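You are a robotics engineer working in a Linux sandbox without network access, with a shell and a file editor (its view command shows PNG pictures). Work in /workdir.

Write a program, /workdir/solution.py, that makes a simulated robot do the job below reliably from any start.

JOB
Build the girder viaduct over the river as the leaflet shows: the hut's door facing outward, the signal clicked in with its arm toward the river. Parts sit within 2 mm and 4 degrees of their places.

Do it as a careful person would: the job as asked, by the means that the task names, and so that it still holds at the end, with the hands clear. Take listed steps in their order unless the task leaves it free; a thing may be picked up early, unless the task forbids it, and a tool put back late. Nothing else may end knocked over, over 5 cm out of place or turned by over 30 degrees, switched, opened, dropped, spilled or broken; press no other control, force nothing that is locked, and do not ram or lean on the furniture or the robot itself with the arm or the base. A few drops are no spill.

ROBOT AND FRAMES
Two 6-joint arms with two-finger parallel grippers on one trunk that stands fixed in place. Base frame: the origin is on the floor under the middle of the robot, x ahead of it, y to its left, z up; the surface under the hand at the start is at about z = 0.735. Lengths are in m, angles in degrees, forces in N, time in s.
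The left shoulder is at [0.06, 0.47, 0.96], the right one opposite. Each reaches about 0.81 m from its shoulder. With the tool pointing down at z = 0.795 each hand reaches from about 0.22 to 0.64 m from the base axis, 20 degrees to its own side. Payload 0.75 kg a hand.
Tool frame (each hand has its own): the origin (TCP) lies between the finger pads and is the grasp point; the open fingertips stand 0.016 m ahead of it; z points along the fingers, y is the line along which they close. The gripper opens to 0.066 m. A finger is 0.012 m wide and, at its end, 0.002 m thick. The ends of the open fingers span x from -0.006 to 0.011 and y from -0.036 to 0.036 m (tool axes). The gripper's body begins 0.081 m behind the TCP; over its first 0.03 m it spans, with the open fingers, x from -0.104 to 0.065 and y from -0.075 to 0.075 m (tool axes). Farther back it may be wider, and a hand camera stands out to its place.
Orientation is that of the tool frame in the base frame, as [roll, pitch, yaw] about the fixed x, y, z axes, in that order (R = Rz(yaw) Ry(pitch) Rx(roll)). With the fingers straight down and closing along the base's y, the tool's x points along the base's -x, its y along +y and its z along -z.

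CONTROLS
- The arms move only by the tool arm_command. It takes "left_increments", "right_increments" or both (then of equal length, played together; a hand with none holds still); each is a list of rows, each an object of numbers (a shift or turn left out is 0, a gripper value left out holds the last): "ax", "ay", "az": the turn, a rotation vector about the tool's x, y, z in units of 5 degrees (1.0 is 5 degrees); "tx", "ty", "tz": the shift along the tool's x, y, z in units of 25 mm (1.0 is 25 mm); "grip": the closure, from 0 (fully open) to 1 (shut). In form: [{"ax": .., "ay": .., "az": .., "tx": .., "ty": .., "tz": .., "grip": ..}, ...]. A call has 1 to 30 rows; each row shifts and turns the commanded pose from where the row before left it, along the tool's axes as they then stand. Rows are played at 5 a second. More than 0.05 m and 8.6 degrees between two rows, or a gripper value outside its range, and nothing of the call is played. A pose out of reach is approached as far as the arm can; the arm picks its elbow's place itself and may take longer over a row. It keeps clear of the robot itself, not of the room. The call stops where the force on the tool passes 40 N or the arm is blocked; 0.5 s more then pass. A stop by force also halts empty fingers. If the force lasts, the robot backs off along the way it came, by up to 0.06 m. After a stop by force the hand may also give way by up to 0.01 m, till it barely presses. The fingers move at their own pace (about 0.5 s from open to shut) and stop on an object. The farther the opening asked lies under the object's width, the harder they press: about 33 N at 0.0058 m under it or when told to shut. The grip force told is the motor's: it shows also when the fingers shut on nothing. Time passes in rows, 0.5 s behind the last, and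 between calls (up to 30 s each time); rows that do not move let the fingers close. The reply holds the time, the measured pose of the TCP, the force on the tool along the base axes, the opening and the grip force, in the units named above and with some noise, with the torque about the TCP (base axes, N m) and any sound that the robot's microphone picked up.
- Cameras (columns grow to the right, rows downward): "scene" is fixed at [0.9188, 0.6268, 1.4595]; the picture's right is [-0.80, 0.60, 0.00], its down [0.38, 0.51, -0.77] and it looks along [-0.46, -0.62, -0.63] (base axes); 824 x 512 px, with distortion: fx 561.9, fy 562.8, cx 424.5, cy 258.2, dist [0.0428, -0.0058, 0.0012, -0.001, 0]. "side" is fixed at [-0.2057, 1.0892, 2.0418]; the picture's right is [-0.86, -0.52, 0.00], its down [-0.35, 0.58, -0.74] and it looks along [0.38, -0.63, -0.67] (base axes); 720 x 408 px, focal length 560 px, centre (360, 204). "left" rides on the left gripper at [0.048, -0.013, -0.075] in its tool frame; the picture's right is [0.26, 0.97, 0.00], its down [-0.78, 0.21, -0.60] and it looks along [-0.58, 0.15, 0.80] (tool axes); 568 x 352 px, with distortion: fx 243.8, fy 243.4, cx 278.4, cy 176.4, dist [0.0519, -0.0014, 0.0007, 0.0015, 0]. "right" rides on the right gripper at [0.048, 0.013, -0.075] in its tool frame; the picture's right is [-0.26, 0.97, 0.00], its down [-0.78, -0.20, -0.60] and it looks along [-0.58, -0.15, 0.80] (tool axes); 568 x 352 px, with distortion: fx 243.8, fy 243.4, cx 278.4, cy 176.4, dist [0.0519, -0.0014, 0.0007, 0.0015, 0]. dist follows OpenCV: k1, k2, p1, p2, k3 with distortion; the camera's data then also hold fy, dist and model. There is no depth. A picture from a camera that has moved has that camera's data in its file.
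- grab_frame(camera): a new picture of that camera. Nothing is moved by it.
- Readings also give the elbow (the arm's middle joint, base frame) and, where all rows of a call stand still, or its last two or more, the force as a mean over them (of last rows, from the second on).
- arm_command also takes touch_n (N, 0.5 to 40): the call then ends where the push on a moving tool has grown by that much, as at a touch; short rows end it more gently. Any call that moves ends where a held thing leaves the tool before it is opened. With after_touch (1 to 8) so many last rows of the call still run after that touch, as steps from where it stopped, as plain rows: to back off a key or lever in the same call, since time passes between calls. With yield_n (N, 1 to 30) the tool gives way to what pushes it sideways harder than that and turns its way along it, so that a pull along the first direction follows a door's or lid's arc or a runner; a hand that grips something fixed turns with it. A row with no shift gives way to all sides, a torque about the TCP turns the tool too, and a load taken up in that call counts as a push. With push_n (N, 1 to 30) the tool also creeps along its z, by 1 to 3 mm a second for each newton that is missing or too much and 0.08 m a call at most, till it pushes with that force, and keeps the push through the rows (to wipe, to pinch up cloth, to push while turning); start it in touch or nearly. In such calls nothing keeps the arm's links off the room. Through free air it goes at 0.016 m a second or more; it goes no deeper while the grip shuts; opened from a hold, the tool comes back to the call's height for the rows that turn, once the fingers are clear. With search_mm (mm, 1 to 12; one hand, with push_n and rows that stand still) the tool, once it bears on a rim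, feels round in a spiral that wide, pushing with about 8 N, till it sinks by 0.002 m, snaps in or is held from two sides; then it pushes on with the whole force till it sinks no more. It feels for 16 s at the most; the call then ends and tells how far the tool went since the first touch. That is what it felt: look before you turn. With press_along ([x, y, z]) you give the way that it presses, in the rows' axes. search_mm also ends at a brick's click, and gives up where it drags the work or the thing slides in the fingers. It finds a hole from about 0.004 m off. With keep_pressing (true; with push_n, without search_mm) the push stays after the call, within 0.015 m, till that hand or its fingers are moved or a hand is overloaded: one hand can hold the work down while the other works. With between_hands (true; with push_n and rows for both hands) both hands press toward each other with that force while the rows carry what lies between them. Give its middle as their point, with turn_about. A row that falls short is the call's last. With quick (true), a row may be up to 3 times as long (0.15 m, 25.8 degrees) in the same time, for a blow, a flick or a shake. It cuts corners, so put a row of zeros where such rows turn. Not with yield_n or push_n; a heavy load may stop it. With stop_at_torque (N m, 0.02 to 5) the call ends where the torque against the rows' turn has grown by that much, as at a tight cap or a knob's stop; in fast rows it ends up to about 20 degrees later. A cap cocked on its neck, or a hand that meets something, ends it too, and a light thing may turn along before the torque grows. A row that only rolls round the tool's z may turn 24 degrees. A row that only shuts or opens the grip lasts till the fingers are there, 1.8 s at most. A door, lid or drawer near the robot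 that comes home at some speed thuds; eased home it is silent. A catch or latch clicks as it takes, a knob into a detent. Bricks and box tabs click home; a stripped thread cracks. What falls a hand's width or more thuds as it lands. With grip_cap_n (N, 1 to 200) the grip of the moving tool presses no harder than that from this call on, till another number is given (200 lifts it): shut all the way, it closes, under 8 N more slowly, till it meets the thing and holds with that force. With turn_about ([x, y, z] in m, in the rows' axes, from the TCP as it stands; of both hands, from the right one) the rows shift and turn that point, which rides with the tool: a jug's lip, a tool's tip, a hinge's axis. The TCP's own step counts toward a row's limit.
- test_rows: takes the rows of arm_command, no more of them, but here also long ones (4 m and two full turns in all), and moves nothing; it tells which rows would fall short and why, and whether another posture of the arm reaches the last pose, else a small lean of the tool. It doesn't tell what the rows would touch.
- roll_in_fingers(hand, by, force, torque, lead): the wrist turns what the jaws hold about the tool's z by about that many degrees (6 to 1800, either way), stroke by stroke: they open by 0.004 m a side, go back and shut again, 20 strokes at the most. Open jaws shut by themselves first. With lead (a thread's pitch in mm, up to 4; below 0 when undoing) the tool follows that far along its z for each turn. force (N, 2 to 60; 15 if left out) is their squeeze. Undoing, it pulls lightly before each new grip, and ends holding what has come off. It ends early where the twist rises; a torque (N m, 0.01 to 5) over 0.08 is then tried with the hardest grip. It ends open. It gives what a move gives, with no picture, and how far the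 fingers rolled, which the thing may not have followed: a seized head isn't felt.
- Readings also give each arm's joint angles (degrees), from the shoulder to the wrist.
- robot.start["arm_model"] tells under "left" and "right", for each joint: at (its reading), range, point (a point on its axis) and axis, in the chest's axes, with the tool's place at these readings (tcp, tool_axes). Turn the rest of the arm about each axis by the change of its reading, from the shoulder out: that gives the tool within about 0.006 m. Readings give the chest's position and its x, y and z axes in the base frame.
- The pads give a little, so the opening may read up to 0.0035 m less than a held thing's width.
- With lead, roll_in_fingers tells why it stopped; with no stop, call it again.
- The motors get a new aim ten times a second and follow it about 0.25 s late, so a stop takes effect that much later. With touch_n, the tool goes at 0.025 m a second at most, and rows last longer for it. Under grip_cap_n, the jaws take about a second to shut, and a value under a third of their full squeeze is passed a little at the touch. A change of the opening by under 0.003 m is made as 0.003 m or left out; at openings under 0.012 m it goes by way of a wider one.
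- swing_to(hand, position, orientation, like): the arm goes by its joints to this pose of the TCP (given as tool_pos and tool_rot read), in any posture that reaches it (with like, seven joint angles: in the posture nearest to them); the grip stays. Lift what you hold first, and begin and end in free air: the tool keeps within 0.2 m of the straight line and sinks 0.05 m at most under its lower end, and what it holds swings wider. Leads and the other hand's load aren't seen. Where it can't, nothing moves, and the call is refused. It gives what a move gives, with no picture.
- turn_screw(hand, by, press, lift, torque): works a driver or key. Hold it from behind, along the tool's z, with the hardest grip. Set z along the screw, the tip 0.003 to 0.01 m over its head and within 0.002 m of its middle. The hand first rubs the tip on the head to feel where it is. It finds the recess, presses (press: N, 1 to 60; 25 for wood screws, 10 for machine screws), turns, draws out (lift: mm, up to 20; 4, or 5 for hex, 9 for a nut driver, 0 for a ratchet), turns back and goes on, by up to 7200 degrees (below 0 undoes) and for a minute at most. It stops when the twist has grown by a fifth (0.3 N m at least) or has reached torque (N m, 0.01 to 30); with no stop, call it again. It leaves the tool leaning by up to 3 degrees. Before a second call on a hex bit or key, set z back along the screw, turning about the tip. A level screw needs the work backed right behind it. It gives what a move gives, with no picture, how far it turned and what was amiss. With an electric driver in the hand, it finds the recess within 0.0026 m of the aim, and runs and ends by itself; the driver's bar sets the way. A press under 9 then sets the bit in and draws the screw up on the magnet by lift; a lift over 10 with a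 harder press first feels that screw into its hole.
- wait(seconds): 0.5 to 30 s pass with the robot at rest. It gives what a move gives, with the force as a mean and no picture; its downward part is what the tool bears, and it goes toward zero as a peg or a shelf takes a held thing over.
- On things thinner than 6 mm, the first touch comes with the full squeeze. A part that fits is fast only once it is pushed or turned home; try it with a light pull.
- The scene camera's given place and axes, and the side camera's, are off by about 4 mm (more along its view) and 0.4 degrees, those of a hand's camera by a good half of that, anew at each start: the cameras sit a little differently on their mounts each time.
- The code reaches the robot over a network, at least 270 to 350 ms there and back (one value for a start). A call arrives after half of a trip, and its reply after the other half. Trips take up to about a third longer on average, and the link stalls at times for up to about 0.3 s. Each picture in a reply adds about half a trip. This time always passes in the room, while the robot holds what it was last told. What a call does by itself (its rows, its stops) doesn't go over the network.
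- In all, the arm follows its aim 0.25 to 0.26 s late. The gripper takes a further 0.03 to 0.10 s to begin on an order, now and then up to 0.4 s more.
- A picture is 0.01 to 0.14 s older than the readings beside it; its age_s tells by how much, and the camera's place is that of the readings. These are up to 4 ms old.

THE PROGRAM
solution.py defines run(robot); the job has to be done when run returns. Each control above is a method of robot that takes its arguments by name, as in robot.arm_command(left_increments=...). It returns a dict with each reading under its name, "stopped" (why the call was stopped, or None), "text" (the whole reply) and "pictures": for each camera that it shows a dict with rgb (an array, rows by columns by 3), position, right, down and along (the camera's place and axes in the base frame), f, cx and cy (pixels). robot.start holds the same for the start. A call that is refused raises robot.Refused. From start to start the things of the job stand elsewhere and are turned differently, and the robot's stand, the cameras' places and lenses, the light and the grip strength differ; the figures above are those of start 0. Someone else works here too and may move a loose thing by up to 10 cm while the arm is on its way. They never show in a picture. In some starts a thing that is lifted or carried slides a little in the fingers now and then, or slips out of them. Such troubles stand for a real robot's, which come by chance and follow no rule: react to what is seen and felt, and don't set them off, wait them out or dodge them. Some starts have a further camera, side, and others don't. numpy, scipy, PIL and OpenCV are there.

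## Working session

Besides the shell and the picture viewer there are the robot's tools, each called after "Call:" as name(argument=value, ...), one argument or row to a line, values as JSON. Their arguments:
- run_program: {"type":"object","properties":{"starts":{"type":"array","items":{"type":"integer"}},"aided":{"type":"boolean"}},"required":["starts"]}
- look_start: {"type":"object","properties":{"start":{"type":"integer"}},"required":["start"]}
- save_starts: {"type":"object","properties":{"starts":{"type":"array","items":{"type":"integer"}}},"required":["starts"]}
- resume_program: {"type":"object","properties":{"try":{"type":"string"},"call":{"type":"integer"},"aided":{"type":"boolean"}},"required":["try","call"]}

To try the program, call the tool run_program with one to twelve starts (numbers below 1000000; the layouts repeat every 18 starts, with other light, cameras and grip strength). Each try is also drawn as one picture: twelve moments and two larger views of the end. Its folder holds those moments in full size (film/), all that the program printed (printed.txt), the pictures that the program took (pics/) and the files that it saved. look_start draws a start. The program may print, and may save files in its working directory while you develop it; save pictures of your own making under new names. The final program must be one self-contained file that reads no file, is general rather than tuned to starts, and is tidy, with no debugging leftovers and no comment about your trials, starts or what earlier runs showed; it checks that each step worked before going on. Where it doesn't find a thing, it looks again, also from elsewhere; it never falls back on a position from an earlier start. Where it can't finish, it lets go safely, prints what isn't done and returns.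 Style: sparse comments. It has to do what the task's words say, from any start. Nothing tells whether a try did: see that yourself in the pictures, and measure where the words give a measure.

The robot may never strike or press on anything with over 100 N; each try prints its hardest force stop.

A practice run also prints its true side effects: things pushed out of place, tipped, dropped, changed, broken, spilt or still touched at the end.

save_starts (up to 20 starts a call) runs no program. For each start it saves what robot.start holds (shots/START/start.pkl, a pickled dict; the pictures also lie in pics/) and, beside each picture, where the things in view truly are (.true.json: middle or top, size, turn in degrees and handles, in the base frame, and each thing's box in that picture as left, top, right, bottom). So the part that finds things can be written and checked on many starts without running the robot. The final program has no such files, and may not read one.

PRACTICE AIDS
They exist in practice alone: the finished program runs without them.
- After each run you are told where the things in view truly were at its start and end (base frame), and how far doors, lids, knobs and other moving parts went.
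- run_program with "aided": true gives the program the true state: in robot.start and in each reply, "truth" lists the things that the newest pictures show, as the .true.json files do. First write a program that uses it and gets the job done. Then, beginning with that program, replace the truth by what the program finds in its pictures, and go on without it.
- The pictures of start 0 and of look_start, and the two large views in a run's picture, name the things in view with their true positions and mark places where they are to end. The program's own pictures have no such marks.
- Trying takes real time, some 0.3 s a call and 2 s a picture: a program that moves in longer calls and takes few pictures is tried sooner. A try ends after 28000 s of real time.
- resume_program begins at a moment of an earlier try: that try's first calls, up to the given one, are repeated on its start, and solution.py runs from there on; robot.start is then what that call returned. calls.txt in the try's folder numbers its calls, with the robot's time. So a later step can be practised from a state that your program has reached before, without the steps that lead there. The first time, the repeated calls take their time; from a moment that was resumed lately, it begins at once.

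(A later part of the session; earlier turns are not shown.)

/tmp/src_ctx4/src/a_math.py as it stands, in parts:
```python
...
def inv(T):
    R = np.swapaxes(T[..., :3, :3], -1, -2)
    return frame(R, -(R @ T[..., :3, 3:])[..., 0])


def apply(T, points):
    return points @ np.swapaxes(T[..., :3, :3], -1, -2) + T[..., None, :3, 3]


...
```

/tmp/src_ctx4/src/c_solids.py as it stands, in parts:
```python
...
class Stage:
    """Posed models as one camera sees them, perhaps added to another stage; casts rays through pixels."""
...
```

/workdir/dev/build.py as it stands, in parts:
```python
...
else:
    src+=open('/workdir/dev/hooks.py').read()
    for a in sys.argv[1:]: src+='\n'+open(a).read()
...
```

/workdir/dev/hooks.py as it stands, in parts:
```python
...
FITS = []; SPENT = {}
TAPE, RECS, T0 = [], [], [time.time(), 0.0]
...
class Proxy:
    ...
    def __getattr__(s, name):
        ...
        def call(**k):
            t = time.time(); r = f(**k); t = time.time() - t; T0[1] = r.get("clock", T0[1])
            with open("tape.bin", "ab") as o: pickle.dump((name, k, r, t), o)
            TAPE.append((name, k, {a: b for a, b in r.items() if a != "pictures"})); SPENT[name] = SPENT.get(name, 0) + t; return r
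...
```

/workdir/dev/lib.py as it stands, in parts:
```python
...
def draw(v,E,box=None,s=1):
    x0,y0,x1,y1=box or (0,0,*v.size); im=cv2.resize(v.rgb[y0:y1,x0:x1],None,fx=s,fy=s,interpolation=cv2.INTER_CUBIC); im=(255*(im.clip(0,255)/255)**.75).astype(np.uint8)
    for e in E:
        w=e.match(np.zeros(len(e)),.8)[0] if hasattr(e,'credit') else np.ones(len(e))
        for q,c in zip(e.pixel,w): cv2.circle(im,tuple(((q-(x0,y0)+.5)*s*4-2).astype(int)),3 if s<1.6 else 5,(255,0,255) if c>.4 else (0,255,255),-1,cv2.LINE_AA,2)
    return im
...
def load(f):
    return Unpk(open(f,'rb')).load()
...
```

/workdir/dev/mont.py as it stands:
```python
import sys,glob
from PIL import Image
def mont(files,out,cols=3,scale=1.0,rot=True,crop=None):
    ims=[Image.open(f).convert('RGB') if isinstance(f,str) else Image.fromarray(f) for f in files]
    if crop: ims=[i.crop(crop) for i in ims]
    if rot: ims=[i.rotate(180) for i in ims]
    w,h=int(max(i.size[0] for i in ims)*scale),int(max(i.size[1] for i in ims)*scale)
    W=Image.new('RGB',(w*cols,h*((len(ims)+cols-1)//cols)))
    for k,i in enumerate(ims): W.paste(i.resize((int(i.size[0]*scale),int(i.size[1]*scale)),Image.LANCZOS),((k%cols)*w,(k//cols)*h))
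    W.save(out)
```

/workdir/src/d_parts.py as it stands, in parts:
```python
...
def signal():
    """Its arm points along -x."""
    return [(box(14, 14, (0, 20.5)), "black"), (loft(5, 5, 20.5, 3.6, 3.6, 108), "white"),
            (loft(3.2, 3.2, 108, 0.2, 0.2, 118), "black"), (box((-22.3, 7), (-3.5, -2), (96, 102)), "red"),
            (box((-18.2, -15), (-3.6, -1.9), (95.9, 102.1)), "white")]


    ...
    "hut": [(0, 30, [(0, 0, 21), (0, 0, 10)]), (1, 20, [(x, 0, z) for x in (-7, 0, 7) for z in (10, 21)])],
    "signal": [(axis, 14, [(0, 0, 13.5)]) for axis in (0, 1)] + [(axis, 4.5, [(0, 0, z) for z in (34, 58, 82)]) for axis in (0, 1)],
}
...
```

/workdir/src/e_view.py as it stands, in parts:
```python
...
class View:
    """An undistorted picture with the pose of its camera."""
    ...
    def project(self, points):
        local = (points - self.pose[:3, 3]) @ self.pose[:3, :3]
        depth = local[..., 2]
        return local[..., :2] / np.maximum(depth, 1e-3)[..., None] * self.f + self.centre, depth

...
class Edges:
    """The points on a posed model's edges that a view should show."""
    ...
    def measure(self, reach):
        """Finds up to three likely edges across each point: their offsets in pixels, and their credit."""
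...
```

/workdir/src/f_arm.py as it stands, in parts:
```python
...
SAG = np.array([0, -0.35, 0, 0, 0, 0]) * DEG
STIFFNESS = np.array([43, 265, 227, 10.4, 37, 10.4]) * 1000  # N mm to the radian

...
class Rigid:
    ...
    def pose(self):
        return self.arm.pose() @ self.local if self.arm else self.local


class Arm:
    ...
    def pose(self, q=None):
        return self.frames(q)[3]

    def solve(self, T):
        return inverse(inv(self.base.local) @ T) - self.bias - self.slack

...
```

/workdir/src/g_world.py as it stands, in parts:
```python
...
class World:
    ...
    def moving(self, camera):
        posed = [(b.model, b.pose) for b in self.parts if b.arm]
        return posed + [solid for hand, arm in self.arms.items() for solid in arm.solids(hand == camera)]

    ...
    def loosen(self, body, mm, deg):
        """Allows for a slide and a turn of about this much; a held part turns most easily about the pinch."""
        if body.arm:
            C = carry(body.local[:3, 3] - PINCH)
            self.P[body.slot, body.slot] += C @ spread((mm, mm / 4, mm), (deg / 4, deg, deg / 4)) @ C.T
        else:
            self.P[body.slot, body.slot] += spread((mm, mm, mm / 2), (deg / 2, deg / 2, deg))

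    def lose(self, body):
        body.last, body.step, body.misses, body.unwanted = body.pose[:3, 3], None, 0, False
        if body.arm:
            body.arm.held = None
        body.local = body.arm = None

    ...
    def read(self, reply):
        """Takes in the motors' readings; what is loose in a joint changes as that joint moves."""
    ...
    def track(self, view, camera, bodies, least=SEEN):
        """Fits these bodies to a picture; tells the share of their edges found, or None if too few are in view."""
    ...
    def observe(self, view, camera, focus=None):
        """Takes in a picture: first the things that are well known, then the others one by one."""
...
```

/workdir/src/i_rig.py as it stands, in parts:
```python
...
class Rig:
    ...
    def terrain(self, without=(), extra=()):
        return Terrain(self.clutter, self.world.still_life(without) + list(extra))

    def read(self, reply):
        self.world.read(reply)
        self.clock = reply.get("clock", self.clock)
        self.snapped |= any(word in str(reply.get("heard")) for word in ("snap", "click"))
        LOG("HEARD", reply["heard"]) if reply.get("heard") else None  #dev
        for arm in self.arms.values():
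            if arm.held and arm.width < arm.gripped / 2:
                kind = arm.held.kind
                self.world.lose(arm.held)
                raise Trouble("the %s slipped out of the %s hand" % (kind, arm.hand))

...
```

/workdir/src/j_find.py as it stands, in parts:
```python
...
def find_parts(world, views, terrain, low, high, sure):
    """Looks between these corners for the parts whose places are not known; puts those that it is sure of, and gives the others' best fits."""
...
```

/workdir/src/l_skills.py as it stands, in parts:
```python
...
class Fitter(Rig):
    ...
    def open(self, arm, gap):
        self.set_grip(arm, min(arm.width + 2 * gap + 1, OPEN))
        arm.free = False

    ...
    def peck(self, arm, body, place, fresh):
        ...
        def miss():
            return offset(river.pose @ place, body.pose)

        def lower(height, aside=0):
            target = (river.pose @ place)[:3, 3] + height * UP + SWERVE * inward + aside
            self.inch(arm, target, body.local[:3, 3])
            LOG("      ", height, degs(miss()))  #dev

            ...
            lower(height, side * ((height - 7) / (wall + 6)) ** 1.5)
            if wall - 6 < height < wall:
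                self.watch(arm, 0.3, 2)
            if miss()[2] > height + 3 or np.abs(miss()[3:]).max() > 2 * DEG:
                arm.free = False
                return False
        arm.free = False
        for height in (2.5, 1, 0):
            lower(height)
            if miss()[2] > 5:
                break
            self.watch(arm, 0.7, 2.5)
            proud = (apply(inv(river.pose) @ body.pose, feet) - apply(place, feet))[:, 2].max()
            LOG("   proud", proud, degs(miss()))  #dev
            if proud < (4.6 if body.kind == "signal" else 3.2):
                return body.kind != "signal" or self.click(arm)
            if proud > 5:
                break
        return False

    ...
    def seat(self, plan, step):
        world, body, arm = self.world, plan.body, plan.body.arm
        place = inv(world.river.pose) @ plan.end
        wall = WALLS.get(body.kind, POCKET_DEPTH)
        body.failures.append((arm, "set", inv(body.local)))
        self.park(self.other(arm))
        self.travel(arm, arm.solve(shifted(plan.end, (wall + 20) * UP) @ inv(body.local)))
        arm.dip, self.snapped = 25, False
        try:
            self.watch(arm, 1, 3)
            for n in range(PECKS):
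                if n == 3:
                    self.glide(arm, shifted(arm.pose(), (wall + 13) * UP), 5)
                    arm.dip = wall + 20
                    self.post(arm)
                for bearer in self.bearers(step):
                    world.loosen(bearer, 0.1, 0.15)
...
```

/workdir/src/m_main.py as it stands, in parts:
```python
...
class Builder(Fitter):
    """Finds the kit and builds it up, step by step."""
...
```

View /tmp/v.png

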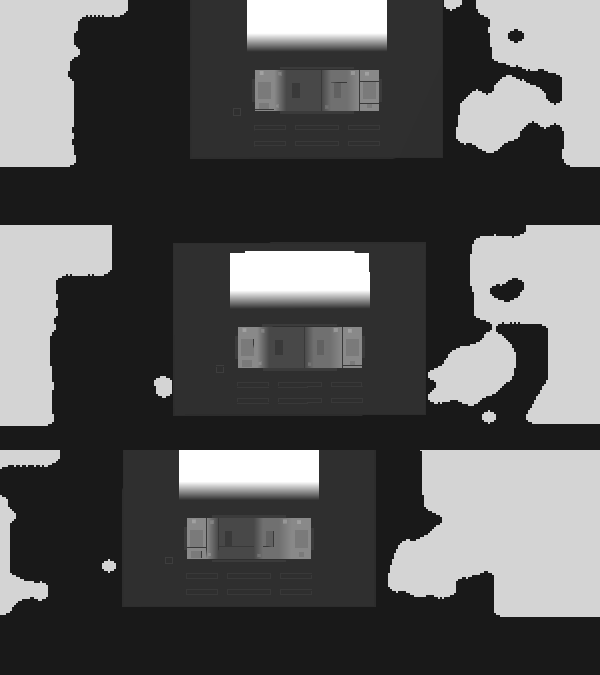

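Call:
resume_program(
  try="019_start8",
  call=684,
)

```text
start 8: the program ran to its end; ended at 2710 s after 677 calls; force stops 1, the hardest at 40 N; side effects: none; picture: runs/021_start8/film.png
truly, at the start (base frame, m): tall pier middle [0.475, 0.296, 0.78], turned -113.0 degrees; low pier middle [0.576, 0.294, 0.772], turned -16.0 degrees; abutment middle [0.585, -0.3, 0.78], turned -103.0 degrees; abutment middle [0.366, -0.407, 0.78], turned 82.0 degrees; long girder middle [0.295, -0.05, 0.757], turned -90.0 degrees; short girder middle [0.295, 0.09, 0.757], turned -90.0 degrees; short girder middle [0.295, -0.19, 0.757], turned -90.0 degrees; long girder middle [0.343, -0.05, 0.757], turned -90.0 degrees; short girder middle [0.348, 0.198, 0.757], turned -93.0 degrees; short girder middle [0.343, -0.19, 0.757], turned -90.0 degrees; long track deck middle [0.266, 0.294, 0.75], turned -91.0 degrees; short track deck middle [0.322, -0.297, 0.75], turned 83.0 degrees; short track deck middle [0.54, -0.412, 0.75], turned 81.0 degrees; brick hut middle [0.385, 0.308, 0.765], turned 132.0 degrees; semaphore signal middle [0.39, 0.198, 0.798], turned -90.0 degrees; river scene middle [0.455, -0.05, 0.766], turned -90.0 degrees
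truly, at the end (base frame, m): tall pier middle [0.453, 0.01, 0.784], turned 90.0 degrees; low pier middle [0.452, -0.114, 0.792], turned -90.0 degrees; abutment middle [0.451, -0.21, 0.81], turned -90.0 degrees; abutment middle [0.453, 0.106, 0.81], turned 90.0 degrees; long girder middle [0.438, -0.052, 0.827], turned 89.0 degrees; short girder middle [0.439, 0.055, 0.827], turned 90.0 degrees; short girder middle [0.437, -0.158, 0.827], turned 90.0 degrees; long girder middle [0.466, -0.052, 0.827], turned -90.0 degrees; short girder middle [0.467, 0.055, 0.827], turned -90.0 degrees; short girder middle [0.466, -0.159, 0.827], turned 90.0 degrees; long track deck middle [0.453, -0.052, 0.84], turned 90.0 degrees; short track deck middle [0.453, 0.055, 0.84], turned 90.0 degrees; short track deck middle [0.451, -0.158, 0.84], turned 90.0 degrees; brick hut middle [0.406, 0.106, 0.795], turned -91.0 degrees; semaphore signal middle [0.404, -0.203, 0.829], turned -89.0 degrees; green club t-shirt middle [0.383, -0.58, 0.765], its own corners (two of the hem, then the upper outer ends) [[0.306, -0.56, 0.737], [0.372, -0.609, 0.739], [0.371, -0.666, 0.736], [0.328, -0.491, 0.736]], the middle of its top edge [0.482, -0.605, 0.744], 18% lying open
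Trying again: the signal has turned in the fingers
Trying again: the signal does not go in
Trying again: the right arm stopped: stopped in row 3 (right hand): the force on the tool passed its limit at 40 N (the readings are from after the stop); the commanded pose is now the measured one
Trying again: the signal does not sit right
```

```bash
cd /workdir; L=runs/021_start8/log.txt; grep -E "PLAN|IN |TROUBLE|STOP|search|HEARD|press|suspect|INSPECT|misfit|end, MB|Error" $L | cut -c1-190 | head -70; head -30 $L | cut -c1-120; head -12 /tmp/top.txt | cut -c1-100
```

```text
   0     0    4 PLAN [14] signal  l w4 c[0, 0, 82] > r w14 c[0, 0, 13] > lean 0 tilt 50 lee 19 gap 7 cost 12.4
   9  1394   36 PLAN [14] signal  l w3 c[0, 1, 82] > r w14 c[0, 0, 13] > lean 0 tilt 50 lee 19 gap 7 cost 12.3
  24  1436   91 PLAN [14] signal  r w13 c[-2, 4, 12] > lean 0 tilt 51 lee 17 gap 7 cost 1.5
  60  1513  211 TROUBLE the signal has turned in the fingers
  60  1513  215 PLAN [14] signal  r w13 c[-1, 12, 12] > l w4 c[0, 0, 58] > r w14 c[0, 0, 14] > lean 0 tilt 40 lee 16 gap 7 cost 23.8
  77  1571  291 PLAN [14] signal  l w3 c[0, 1, 58] > r w14 c[0, 0, 14] > lean 0 tilt 40 lee 16 gap 7 cost 12.4
  92  1615  349 PLAN [14] signal  r w13 c[0, 1, 10] > l w4 c[0, 0, 82] > r w14 c[0, 0, 14] > lean 0 tilt 40 lee 16 gap 7 cost 23.2
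 109  1668  419 PLAN [14] signal  l w3 c[0, 1, 83] > r w14 c[0, 0, 14] > lean 0 tilt 40 lee 16 gap 7 cost 12.4
 124  1704  466 PLAN [14] signal  r w13 c[0, 1, 13] > lean 0 tilt 40 lee 16 gap 7 cost 1.8
 302  2007 1002 TROUBLE the signal does not go in
 302  2007 1002 PLAN [14] signal  r w13 c[0, 1, 12] > lean 0 tilt 44 lee 19 gap 7 cost 9.0
 438  2230 1422 STOP right stopped in row 3 (right hand): the force on the tool passed its limit at 40 N (the readings are from after the stop); the commanded pose is now the measured one st
 439  2232 1427 TROUBLE the right arm stopped: stopped in row 3 (right hand): the force on the tool passed its limit at 40 N (the readings are from after the stop); the commanded pose is now
 439  2232 1430 PLAN [14] signal aside r w13 c[0, 1, 11] > lean 0 tilt 46 lee 26 gap 7 cost 14.9
 449  2265 1475 PLAN [14] signal  r w14 c[0, 0, 13] > lean 0 tilt 50 lee 19 gap 7 cost 9.4
 459  2288 1499 PLAN [14] signal  r w13 c[-1, 0, 15] > lean 0 tilt 48 lee 21 gap 7 cost 8.4
 469  2312 1533    press 8 [-0.4 -0.1 -0.4  1.6 -1.1 -0.5] [ 0.   0.7  0.5  2.5 -1.5  0. ] 0.2 -0.3 -1.4 0.9 1.1 -1.0 [2.3 0.6 8.6]
 470  2313 1537    press 12 [-0.5 -0.2 -0.5  2.1 -1.3 -0.2] [ 0.   1.1  0.7  3.7 -2.3  0. ] 0.4 -0.5 -1.4 1.5 1.4 -1.6 [ 5.7  0.9 10.3]
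 471  2315 1541    press 16 [-0.6 -0.4 -0.7  2.9 -1.8 -0.7] [ 0.   1.4  0.9  5.  -3.1  0. ] 0.6 -0.6 -1.3 1.8 1.9 -2.0 [ 5.9  0.3 18.5]
 472  2316 1545    press 20 [-0.7 -0.4 -0.9  3.8 -2.  -1.1] [ 0.   1.8  1.1  6.2 -3.9  0. ] 0.5 -0.4 -1.3 2.1 2.2 -2.4 [ 6.1  0.6 24.6]
 473  2318 1549 HEARD snap
 473  2318 1549    press 24 [-0.9 -0.5 -0.9  4.1 -2.6 -1.4] [ 0.   2.2  1.4  7.4 -4.6  0. ] -0.0 -0.6 -2.4 2.3 2.8 -2.4 [ 8.5  2.  27.1]
 474  2319 1554 IN signal after 1
 485  2361 1591 TROUBLE the signal does not sit right
 485  2361 1591 PLAN [14] signal  r w14 c[0, 0, 14] > lean 0 tilt 30 lee 13 gap 7 cost 1.2
 494  2387 1615 HEARD pop
 495  2387 1617 PLAN [14] signal  r w13 c[-1, 2, 12] > lean 0 tilt 31 lee 13 gap 7 cost 0.7
 583  2528 1860 HEARD snap
 584  2532 1874 HEARD pop
 658  2638 2049 IN signal after 21
 663  2653 2067    misfit 0.4 0.3 1.1 -0.6 0.0 -1.7
 676  2703 2115 INSPECT [0.6, 0.4, 0.2, 0.3, 0.4, 0.7, 0.4, 0.8, 0.5, 0.3, 0.4, 0.5, 0.5, 0.1, 0.8]
 677  2710 2120 end, MB 221 cpu 115.9 {'arm_command': 1776, 'grab_frame': 228}
   0     0    4 PLAN [14] signal  l w4 c[0, 0, 82] > r w14 c[0, 0, 13] > lean 0 tilt 50 lee 19 gap 7 cost 12.4
   2  1383   14 look left 0.78 signal 0.67 moved 0.7 0.0 0.2 0.8 -1.8 -0.9 
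   7  1392   28 shut 2.8 4.5 [ 0.1 -0.3 -1.1]
   9  1394   34 look left 0.79 signal 0.73 moved 1.5 0.1 -2.2 -0.7 2.1 -1.1 
   9  1394   36 PLAN [14] signal  l w3 c[0, 1, 82] > r w14 c[0, 0, 13] > lean 0 tilt 50 lee 19 gap 7 cost 12.3
  11  1404   49 look left 0.72 signal 0.77 moved -0.1 -0.4 -0.0 -0.0 -0.3 -0.6 
  14  1414   63    rethought signal 0.6 0.71 12.2 0.9 -3.8 1.6 2.5 2.9
  14  1414   63 look right 0.76 signal 0.71 moved 11.5 1.0 -2.9 1.8 2.7 3.3 
  19  1423   74 shut 12.7 14.0 [-0.1 -0.1 -0.6]
  24  1436   91 look right 0.76 signal 0.66 moved 0.5 -1.7 -3.7 0.7 1.0 0.1 
  24  1436   91 PLAN [14] signal  r w13 c[-2, 4, 12] > lean 0 tilt 51 lee 17 gap 7 cost 1.5
  27  1448  106 look right 0.69 signal 0.66 moved 3.0 0.3 -4.0 0.2 3.1 0.4 
  28  1452  111    top 1.2 -2.8 19.9 0.0 -0.3 0.1
  29  1453  113        14.5 -0.6 -1.8 14.6 -0.0 -0.3 0.1
  30  1454  114        11.5 -0.4 -1.1 11.5 -0.0 -0.3 0.1
  31  1455  116        8.5 0.3 -0.5 10.7 -0.0 -0.6 0.1
  32  1456  121        2.5 3.8 1.2 9.7 0.2 -1.8 -0.1
  34  1459  127 look right 0.68 signal 0.69 moved 0.4 0.3 -2.1 -0.8 5.2 0.1 
  34  1459  127    top -1.2 -2.7 21.5 0.8 4.9 0.7
  35  1463  131    top 1.7 -1.7 18.9 -0.2 -0.1 0.2
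  36  1464  133        14.5 0.4 -1.5 15.0 -0.3 -0.1 0.1
  37  1466  134        11.5 0.1 -0.6 12.0 -0.2 -0.2 0.0
  38  1467  137        8.5 0.2 -0.6 11.2 -0.4 -0.6 0.1
  39  1468  141        2.5 3.5 -0.5 9.5 0.1 -1.6 -0.4
  41  1471  148 look right 0.65 signal 0.69 moved 0.0 0.1 -3.1 -0.3 8.0 0.1 
  41  1471  148    top -0.5 -2.1 20.9 0.1 8.0 0.5
  42  1475  152    top 1.7 -1.6 19.1 0.1 -0.1 -0.4
  43  1476  154        14.5 0.4 -1.5 14.5 0.0 -0.2 -0.4
  44  1478  155        11.5 -0.3 -1.3 12.2 0.0 -0.2 -0.5
  45  1479  158        8.5 0.2 -0.7 11.8 -0.0 -0.6 -0.4
%Cpu(s):  2.5 us,  0.0 sy,  0.0 ni, 97.5 id,  0.0 wa,  0.0 hi,  0.0 si,  0.0 st 
  445 root      20   0   39676  22300   5556 S   0.0   0.5   1:25.06 python3.13
%Cpu(s):  0.4 us,  0.2 sy,  0.0 ni, 99.4 id,  0.0 wa,  0.0 hi,  0.0 si,  0.0 st 
  445 root      20   0   39676  22344   5556 S   0.4   0.5   1:25.14 python3.13
%Cpu(s):  2.7 us,  0.4 sy,  0.0 ni, 96.8 id,  0.0 wa,  0.0 hi,  0.0 si,  0.0 st 
 5528 agent     20   0  445492 123804  53856 S   5.2   3.0   0:01.04 python3.13
  445 root      20   0   39676  22344   5556 S   0.4   0.5   1:25.23 python3.13
 5525 agent     20   0   18280  14352   8636 S   0.1   0.4   0:00.03 python3.13
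%Cpu(s):  0.2 us,  0.2 sy,  0.0 ni, 99.6 id,  0.0 wa,  0.0 hi,  0.0 si,  0.0 st 
  445 root      20   0   39676  22344   5556 S   0.5   0.5   1:25.33 python3.13
 5528 agent     20   0  445492 123804  53856 S   0.0   3.0   0:01.05 python3.13
 5525 agent     20   0   18280  14352   8636 S   0.0   0.4   0:00.03 python3.13
```

```bash
cd /workdir; cat dev/ov.py; ls runs/021_start8/o00[0-4]*; python dev/ov.py 021_start8 0,0,1136,704 0.62 2 14 24 27 41
```

```text
import sys,cv2,numpy as np
# ov.py run x0,y0,x1,y1 scale cols n...
d=sys.argv[1]; x0,y0,x1,y1=map(int,sys.argv[2].split(',')); s=float(sys.argv[3]); cols=int(sys.argv[4]); ims=[]
for n in sys.argv[5:]:
    im=cv2.imread('/workdir/runs/%s/o%04d.jpg'%(d,int(n)))[y0:y1,x0:x1]; im=cv2.resize(im,None,fx=s,fy=s,interpolation=cv2.INTER_AREA if s<1 else cv2.INTER_CUBIC)
    cv2.putText(im,n,(4,16),0,.55,(0,255,255),1); ims.append(im)
while len(ims)%cols: ims.append(0*ims[0])
cv2.imwrite('/tmp/v.png',np.vstack([np.hstack(ims[i:i+cols]) for i in range(0,len(ims),cols)]))
runs/021_start8/o0002.jpg
runs/021_start8/o0009.jpg
runs/021_start8/o0011.jpg
runs/021_start8/o0014.jpg
runs/021_start8/o0024.jpg
runs/021_start8/o0027.jpg
runs/021_start8/o0034.jpg
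runs/021_start8/o0041.jpg
```

View /tmp/v.png

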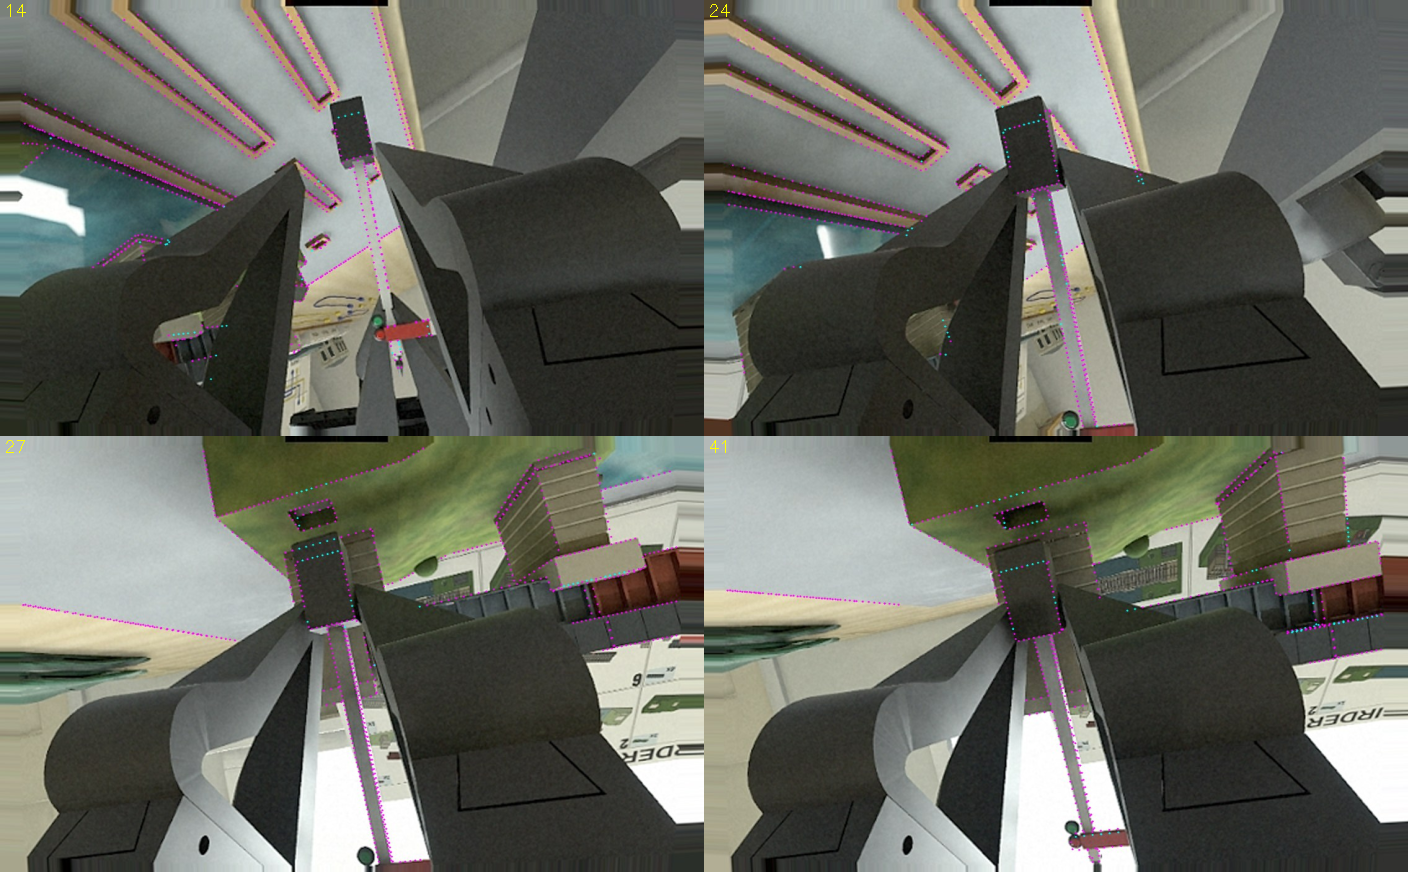

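```bash
cd /workdir; python - <<'E'
import json
for t in json.load(open('shots/8/pics/000_scene.true.json'))['things']:
    print({k:v for k,v in t.items() if k in('name','size','centre')}) if t['name'] in('semaphore signal','brick hut','tall pier','river scene','long girder') else None
E
ls runs/021_start8/o04[4-9]* | tr '\n' ' ' | sed 's/runs.021_start8.o0//g'; python dev/ov.py 021_start8 300,0,800,704 0.7 4 443 446 449 451
```

```text
{'name': 'tall pier', 'centre': [0.475, 0.296, 0.78], 'size': [0.028, 0.052, 0.072]}
{'name': 'long girder', 'centre': [0.295, -0.05, 0.757], 'size': [0.122, 0.008, 0.026]}
{'name': 'long girder', 'centre': [0.343, -0.05, 0.757], 'size': [0.122, 0.008, 0.026]}
{'name': 'brick hut', 'centre': [0.385, 0.308, 0.765], 'size': [0.032, 0.022, 0.043]}
{'name': 'semaphore signal', 'centre': [0.39, 0.198, 0.798], 'size': [0.029, 0.014, 0.108]}
{'name': 'river scene', 'centre': [0.455, -0.05, 0.766], 'size': [0.372, 0.124, 0.045]}
444.jpg 449.jpg 452.jpg 459.jpg 462.jpg 468.jpg 477.jpg 481.jpg 485.jpg 488.jpg 495.jpg 497.jpg [ WARN:0@0.009] global loadsave.cpp:275 findDecoder imread_('/workdir/runs/021_start8/o0443.jpg'): can't open/read file: check file path/integrity
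Traceback (most recent call last):
  File "/workdir/dev/ov.py", line 5, in <module>
    im=cv2.imread('/workdir/runs/%s/o%04d.jpg'%(d,int(n)))[y0:y1,x0:x1]; im=cv2.resize(im,None,fx=s,fy=s,interpolation=cv2.INTER_AREA if s<1 else cv2.INTER_CUBIC)
       ~~~~~~~~~~~~~~~~~~~~~~~~~~~~~~~~~~~~~~~~~~~~~~~~~~~^^^^^^^^^^^^^
TypeError: 'NoneType' object is not subscriptable
```

```bash
cd /workdir; python dev/ov.py 021_start8 330,30,730,530 0.85 4 2 449 452 485; awk '$1>=440 && $1<=486' runs/021_start8/log.txt | grep -E "look|shut|rethou" | cut -c1-130
```

```text
 444  2256 1464 look right 0.76 signal 0.81 moved -0.3 0.3 -1.6 -0.3 -3.2 -0.7 
 449  2265 1475 look right 0.75 signal 0.78 moved 1.1 -2.4 0.2 0.1 0.5 -1.4 
 452  2277 1486 look right 0.77 signal 0.73 moved -4.4 -3.0 0.0 -1.5 0.2 -0.0 
 457  2286 1494 shut 12.7 14.0 [-0.3  0.1 -0.3]
 459  2288 1499 look right 0.78 signal 0.68 moved 0.1 -0.8 1.3 0.5 -2.2 -0.4 
 462  2301 1516 look right 0.72 signal 0.67 moved 0.4 0.3 -1.3 -0.9 1.4 -0.0 
 468  2309 1527 look right 0.69 signal 0.68 moved -0.4 0.1 -0.2 -0.4 0.5 -0.1 
 477  2323 1560 look right 0.72 signal 0.77 moved 0.3 0.9 0.4 -0.7 0.1 -2.6 
 481  2341 1574 look right 0.75 signal 0.64 moved 0.5 0.1 -0.9 0.5 0.2 -0.3 
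 485  2361 1591    rethought signal 0.61 0.78 0.2 0.5 5.6 0.1 0.0 0.7
 485  2361 1591 look right 0.73 signal 0.78 moved -1.3 -0.7 5.9 0.3 -0.2 1.3 
```

View /tmp/v.png

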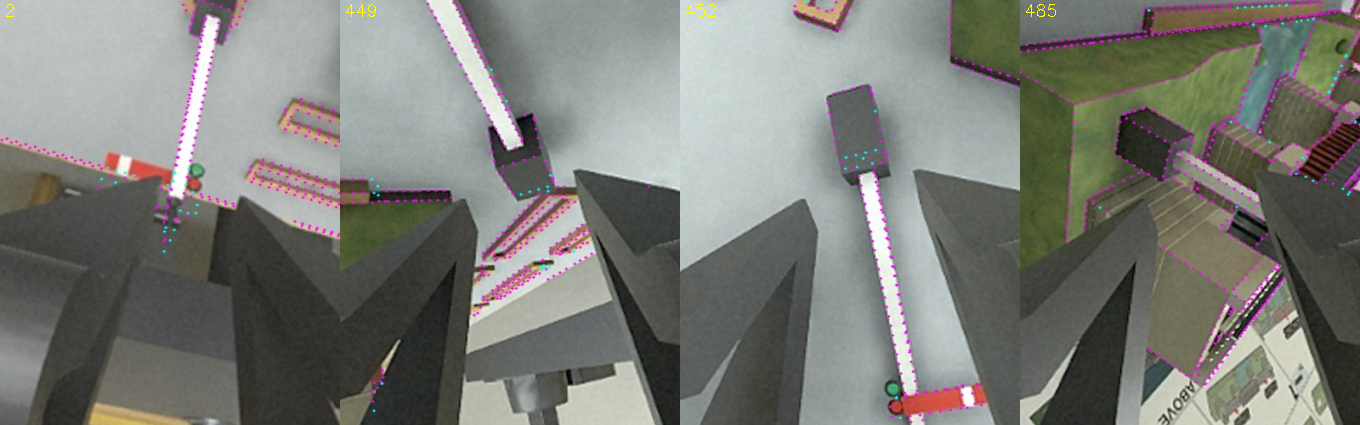

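```bash
cd /workdir; cat >> dev/lib.py <<'E'
def tape_of(run,upto=10**9):
    T=[]
    with open(D+f'runs/{run}/tape.bin','rb') as f:
        while len(T)<upto:
            try: T.append(pickle.load(f))
            except EOFError: break
    return T
def views_at(w,T,calls):
    V=[]
    for i,(n,k,r,_) in enumerate(T[:max(calls)],1):
        w.read(r)
        if i in calls:
            v=View(r['pictures'][k['camera']]); v.camera=k['camera']; w.observe(v,v.camera); v.arms=w.moving(v.camera); V.append(v)
    return V
E
sed -i 's/return \[(box(14, 14, (0, 20.5)), "black"), (loft(5, 5, 20.5, 3.6, 3.6, 108), "white"),/return [(box(14, 14, (0, 26)), "black"), (loft(5, 5, 26, 3.6, 3.6, 108), "white"),/' src/d_parts.py
cat > /tmp/sig.py <<'E'
import sys; sys.path.insert(0,'/workdir/dev')
from lib import *
LOG=lambda *a:None
degs=lambda d:''
b=load('/workdir/runs/019_start8/s14.pkl'); w=b.world; s=w.parts[-1]; w.lose(s)
V=views_at(w,tape_of('021_start8',460),[449,452]); print([v.pose[:3,3] for v in V])
c=V[1].pose[:2,3]
find_parts(w,V,b.terrain(),c-200,c+200,0.5); print(s.local is not None and s.pose[:3,3])
for v in V:
    w.arms['right'].joints=w.arms['right'].solve(v.pose@inv(w.arms['right'].camera.local))
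    for _ in range(2): w.loosen(s,1,1); print(w.track(v,'right',[s]))
ims=[]
for v in V:
    e=Edges(Stage(v,[(s.model,s.pose)]),s.model,s.pose,gap=2.5).measure(2.5)
    for p in ((0,0,13),(-5,0,103)):
        x,y=np.clip(v.project(apply(s.pose,np.array([p],float)))[0][0].astype(int),45,v.size-45)
        ims.append(draw(v,[e],(x-40,y-40,x+40,y+40),4.5))
cv2.imwrite('/tmp/v.png',np.hstack(ims)[...,::-1])
E
python /tmp/sig.py
```

```text
[array([ 439.89, -381.18,  813.39]), array([ 428.96, -313.99,  877.79])]
[ 372.73 -262.17  752.57]
0.800427657280507
0.7995253348614614
0.7750814739302936
0.7780377242036497
```

View /tmp/v.png

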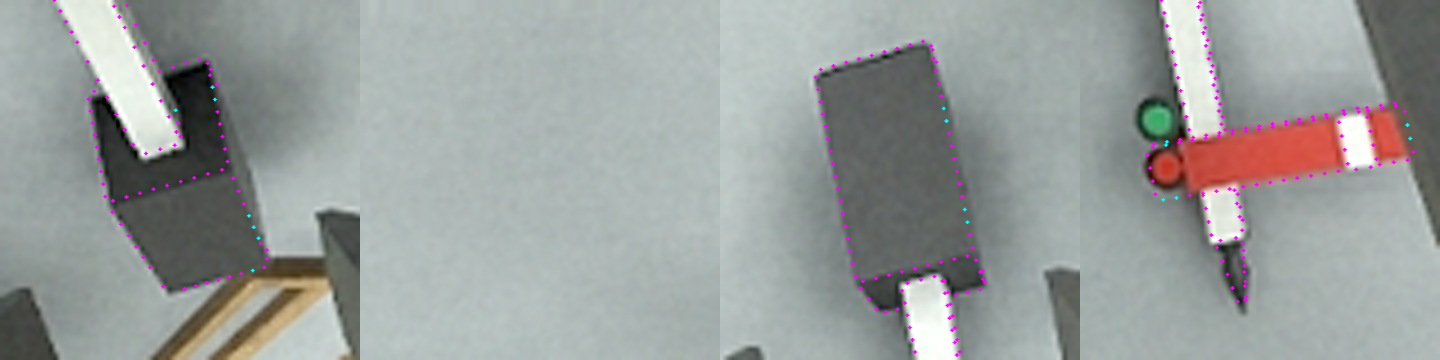

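```bash
cd /workdir; cat /sys/fs/cgroup/memory.max 2>/dev/null; free -m | head -2; python - <<'E'
def sub(f,a,b,n=1):
    s=open(f).read(); assert s.count(a)>=1,(f,a); open(f,'w').write(s.replace(a,b,n))
sub('src/d_parts.py','''[(axis, 14, [(0, 0, 13.5)]) for axis in (0, 1)] + [(axis, 4.5, [(0, 0, z) for z in (34, 58, 82)]) for axis in (0, 1)]''','''[(axis, width, [(0, 0, z) for z in zs]) for axis in (0, 1) for width, zs in ((14, [17]), (4.5, [40, 60, 82]))]''')
sub('src/f_arm.py','[43, 265, 227, 10.4, 37, 10.4]','[60, 260, 160, 25, 85, 25]')
sub('src/i_rig.py','''        self.snapped |= any(word in str(reply.get("heard")) for word in ("snap", "click"))
''','''        heard = str(reply.get("heard"))
        self.snapped = (self.snapped or "snap" in heard or "click" in heard) and "pop" not in heard
''')
sub('src/l_skills.py','''            lower(height)
            if miss()[2] > 5:''','''            lower(height)
            if self.snapped and body.kind == "signal":
                return True
            if miss()[2] > 5:''')
sub('src/l_skills.py','''            if proud < (4.6 if body.kind == "signal" else 3.2):''','''            if proud < 3.2:''')
sub('src/l_skills.py','''        arm.dip, self.snapped = 25, False
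''','''        arm.dip = 25
        self.snapped &= body.kind != "signal"
''')
s=open('dev/hooks.py').read()
s+='''
import fcntl, ctypes, gc
def gated(inner):
    def search(self, centre=None, *a):
        f = None
        while f is None and centre is None:
            for k in range(3):
                g = open("/tmp/gate%d" % k, "w")
                try: fcntl.flock(g, fcntl.LOCK_EX | fcntl.LOCK_NB); f = g; break
                except OSError: g.close()
            else: __import__("select").select([], [], [], 2)
        try: return inner(self, centre, *a)
        finally:
            FITS[:] = []; gc.collect(); ctypes.CDLL("libc.so.6").malloc_trim(0)
            if f: f.close()
    return search
Builder.search = gated(Builder.search)
LIMIT = [3600]
'''
s=s.replace('''            t = time.time(); r = f(**k)''','''            if time.time() - T0[0] > LIMIT[0]: raise SystemError("dev time limit")
            t = time.time(); r = f(**k)''')
open('dev/hooks.py','w').write(s)
E
cat > dev/sum.sh <<'E'
#!/bin/bash
# compact summary of runs: dev/sum.sh 022
for d in /workdir/runs/$1*; do python - $d <<'P'
import sys,re
d=sys.argv[1]; out=[]
for l in open(d+'/log.txt'):
    p=l.split(None,3)
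    if len(p)<4: continue
    t=p[3].strip()
    if t.startswith('IN '): out.append(''.join(x[0] for x in t.split()[1:-2])+t.split()[-1])
    elif t.startswith(('TROUBLE','HEARD','suspect','INSPECT','end, MB')) or 'Error' in l: out.append('[%s %s]'%(p[0],t.replace('TROUBLE the ','!')[:70]) if not t.startswith('end') else '[%s calls, %s s, real %s, %s]'%(p[0],p[1],p[2],t[5:20]))
    elif t.startswith('search') and 'missing []' not in t: out.append('[%s miss %s]'%(p[0],t.split('missing')[1][:60]))
print(d.split('/')[-1],' '.join(out)[:int(__import__('os').environ.get('W',900))])
P
done
E
python dev/build.py; cat dev/dry.py | head -45
```

```text
               total        used        free      shared  buff/cache   available
Mem:            3984         325        3507          13         377        3659
2475 lines
exec(open('/workdir/dev/lib.py').read())
class Rb: pass
def setup(s):
    r=Rb(); r.start=start_of(s); rig=Rig(r); w=rig.world
    R=frame(rot(2,-np.pi/2),(*RIV[s],744)); w.river.local=R; w.board.local=R
    stamp(rig.clutter,Model([(box((440,640),(-160,40),(-9,55)),'finger',False)]),R)
    for t in truth(s):
        b=next((b for b in w.parts if b.kind==t['kind'] and b.local is None),None)
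        if not b: continue
        yaw=(t['yaw']+(180 if b.kind=='abutment' else 0))*DEG
        if t['tilt']>30:
            up=(1,0,0); Rr=[T for T,a in RESTS[b.kind] if abs(T[2,0])>.9][0][:3,:3]
            # long axis (part z) horizontal, pointing away from the mat
            Rr=rot(2,yaw if b.kind!='hut' else yaw)@Rr
            y=Rr[:,1]; Rr=rot(2,yaw+np.pi/2-np.arctan2(y[1],y[0]))@Rr
        else: Rr=rot(2,yaw)
        b.local=frame(Rr,t['p']-Rr@(b.model.middle-(0,0,5 if b.kind=='signal' else 0)))
    return rig
def describe(p):
    out=[]
    for arm,k,air in p.legs:
        G=p.poses[k]; c=apply(G,PINCH[None])[0]
        out.append('%s w%.0f c%s'%(arm.hand[0].upper(),p.widths[k],np.round(c).astype(int).tolist()))
    if p.legs:
        a0,k0,_=p.legs[0]; T=p.end@G; out.append('lean %.0f/%.0f tilt %.0f cam%+.0f lee %.0f'%(np.linalg.norm(offset(p.picks[a0].tools[k0],p.body.pose@p.poses[k0])[3:])/DEG,np.linalg.norm(offset(p.end,p.goal)[3:])/DEG,np.arccos(-T[2,2])/DEG,48*T[2,0],leeway(arm.solve(T))/DEG))
    return ' > '.join(out)
if __name__=='__main__':
  for s in map(int,sys.argv[1:]):
    rig=setup(s); w=rig.world; t0=time.time(); row=[]
    for kind,place in LEAFLET:
        goal=w.river.pose@place; t=time.time()
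        C=[b for b in w.parts if b.kind==kind and b.step is None and b.local is not None]
        if not C: print(s,'no',kind); continue
        C.sort(key=lambda b:-(inv(w.river.pose)@b.pose)[0,3]*np.sign(place[0,3]))
        for b in C:
            p=Plan(rig,b,goal@TWINS[kind],rig.terrain([b]))
            if np.isfinite(p.cost): break
        row.append('%d:%.0f'%(len(p.legs),p.cost))
        if p.cost>float(os.environ.get('V',1e5)): print(s,kind,place[:2,3],'from',(inv(w.river.pose)@b.pose)[:3,3].round(),'%.1f'%p.cost,describe(p),'%.1fs'%(time.time()-t),flush=True)
        b.local,b.step=goal,1
    print(s,' '.join(row),'%.0fs'%(time.time()-t0),flush=True)
```

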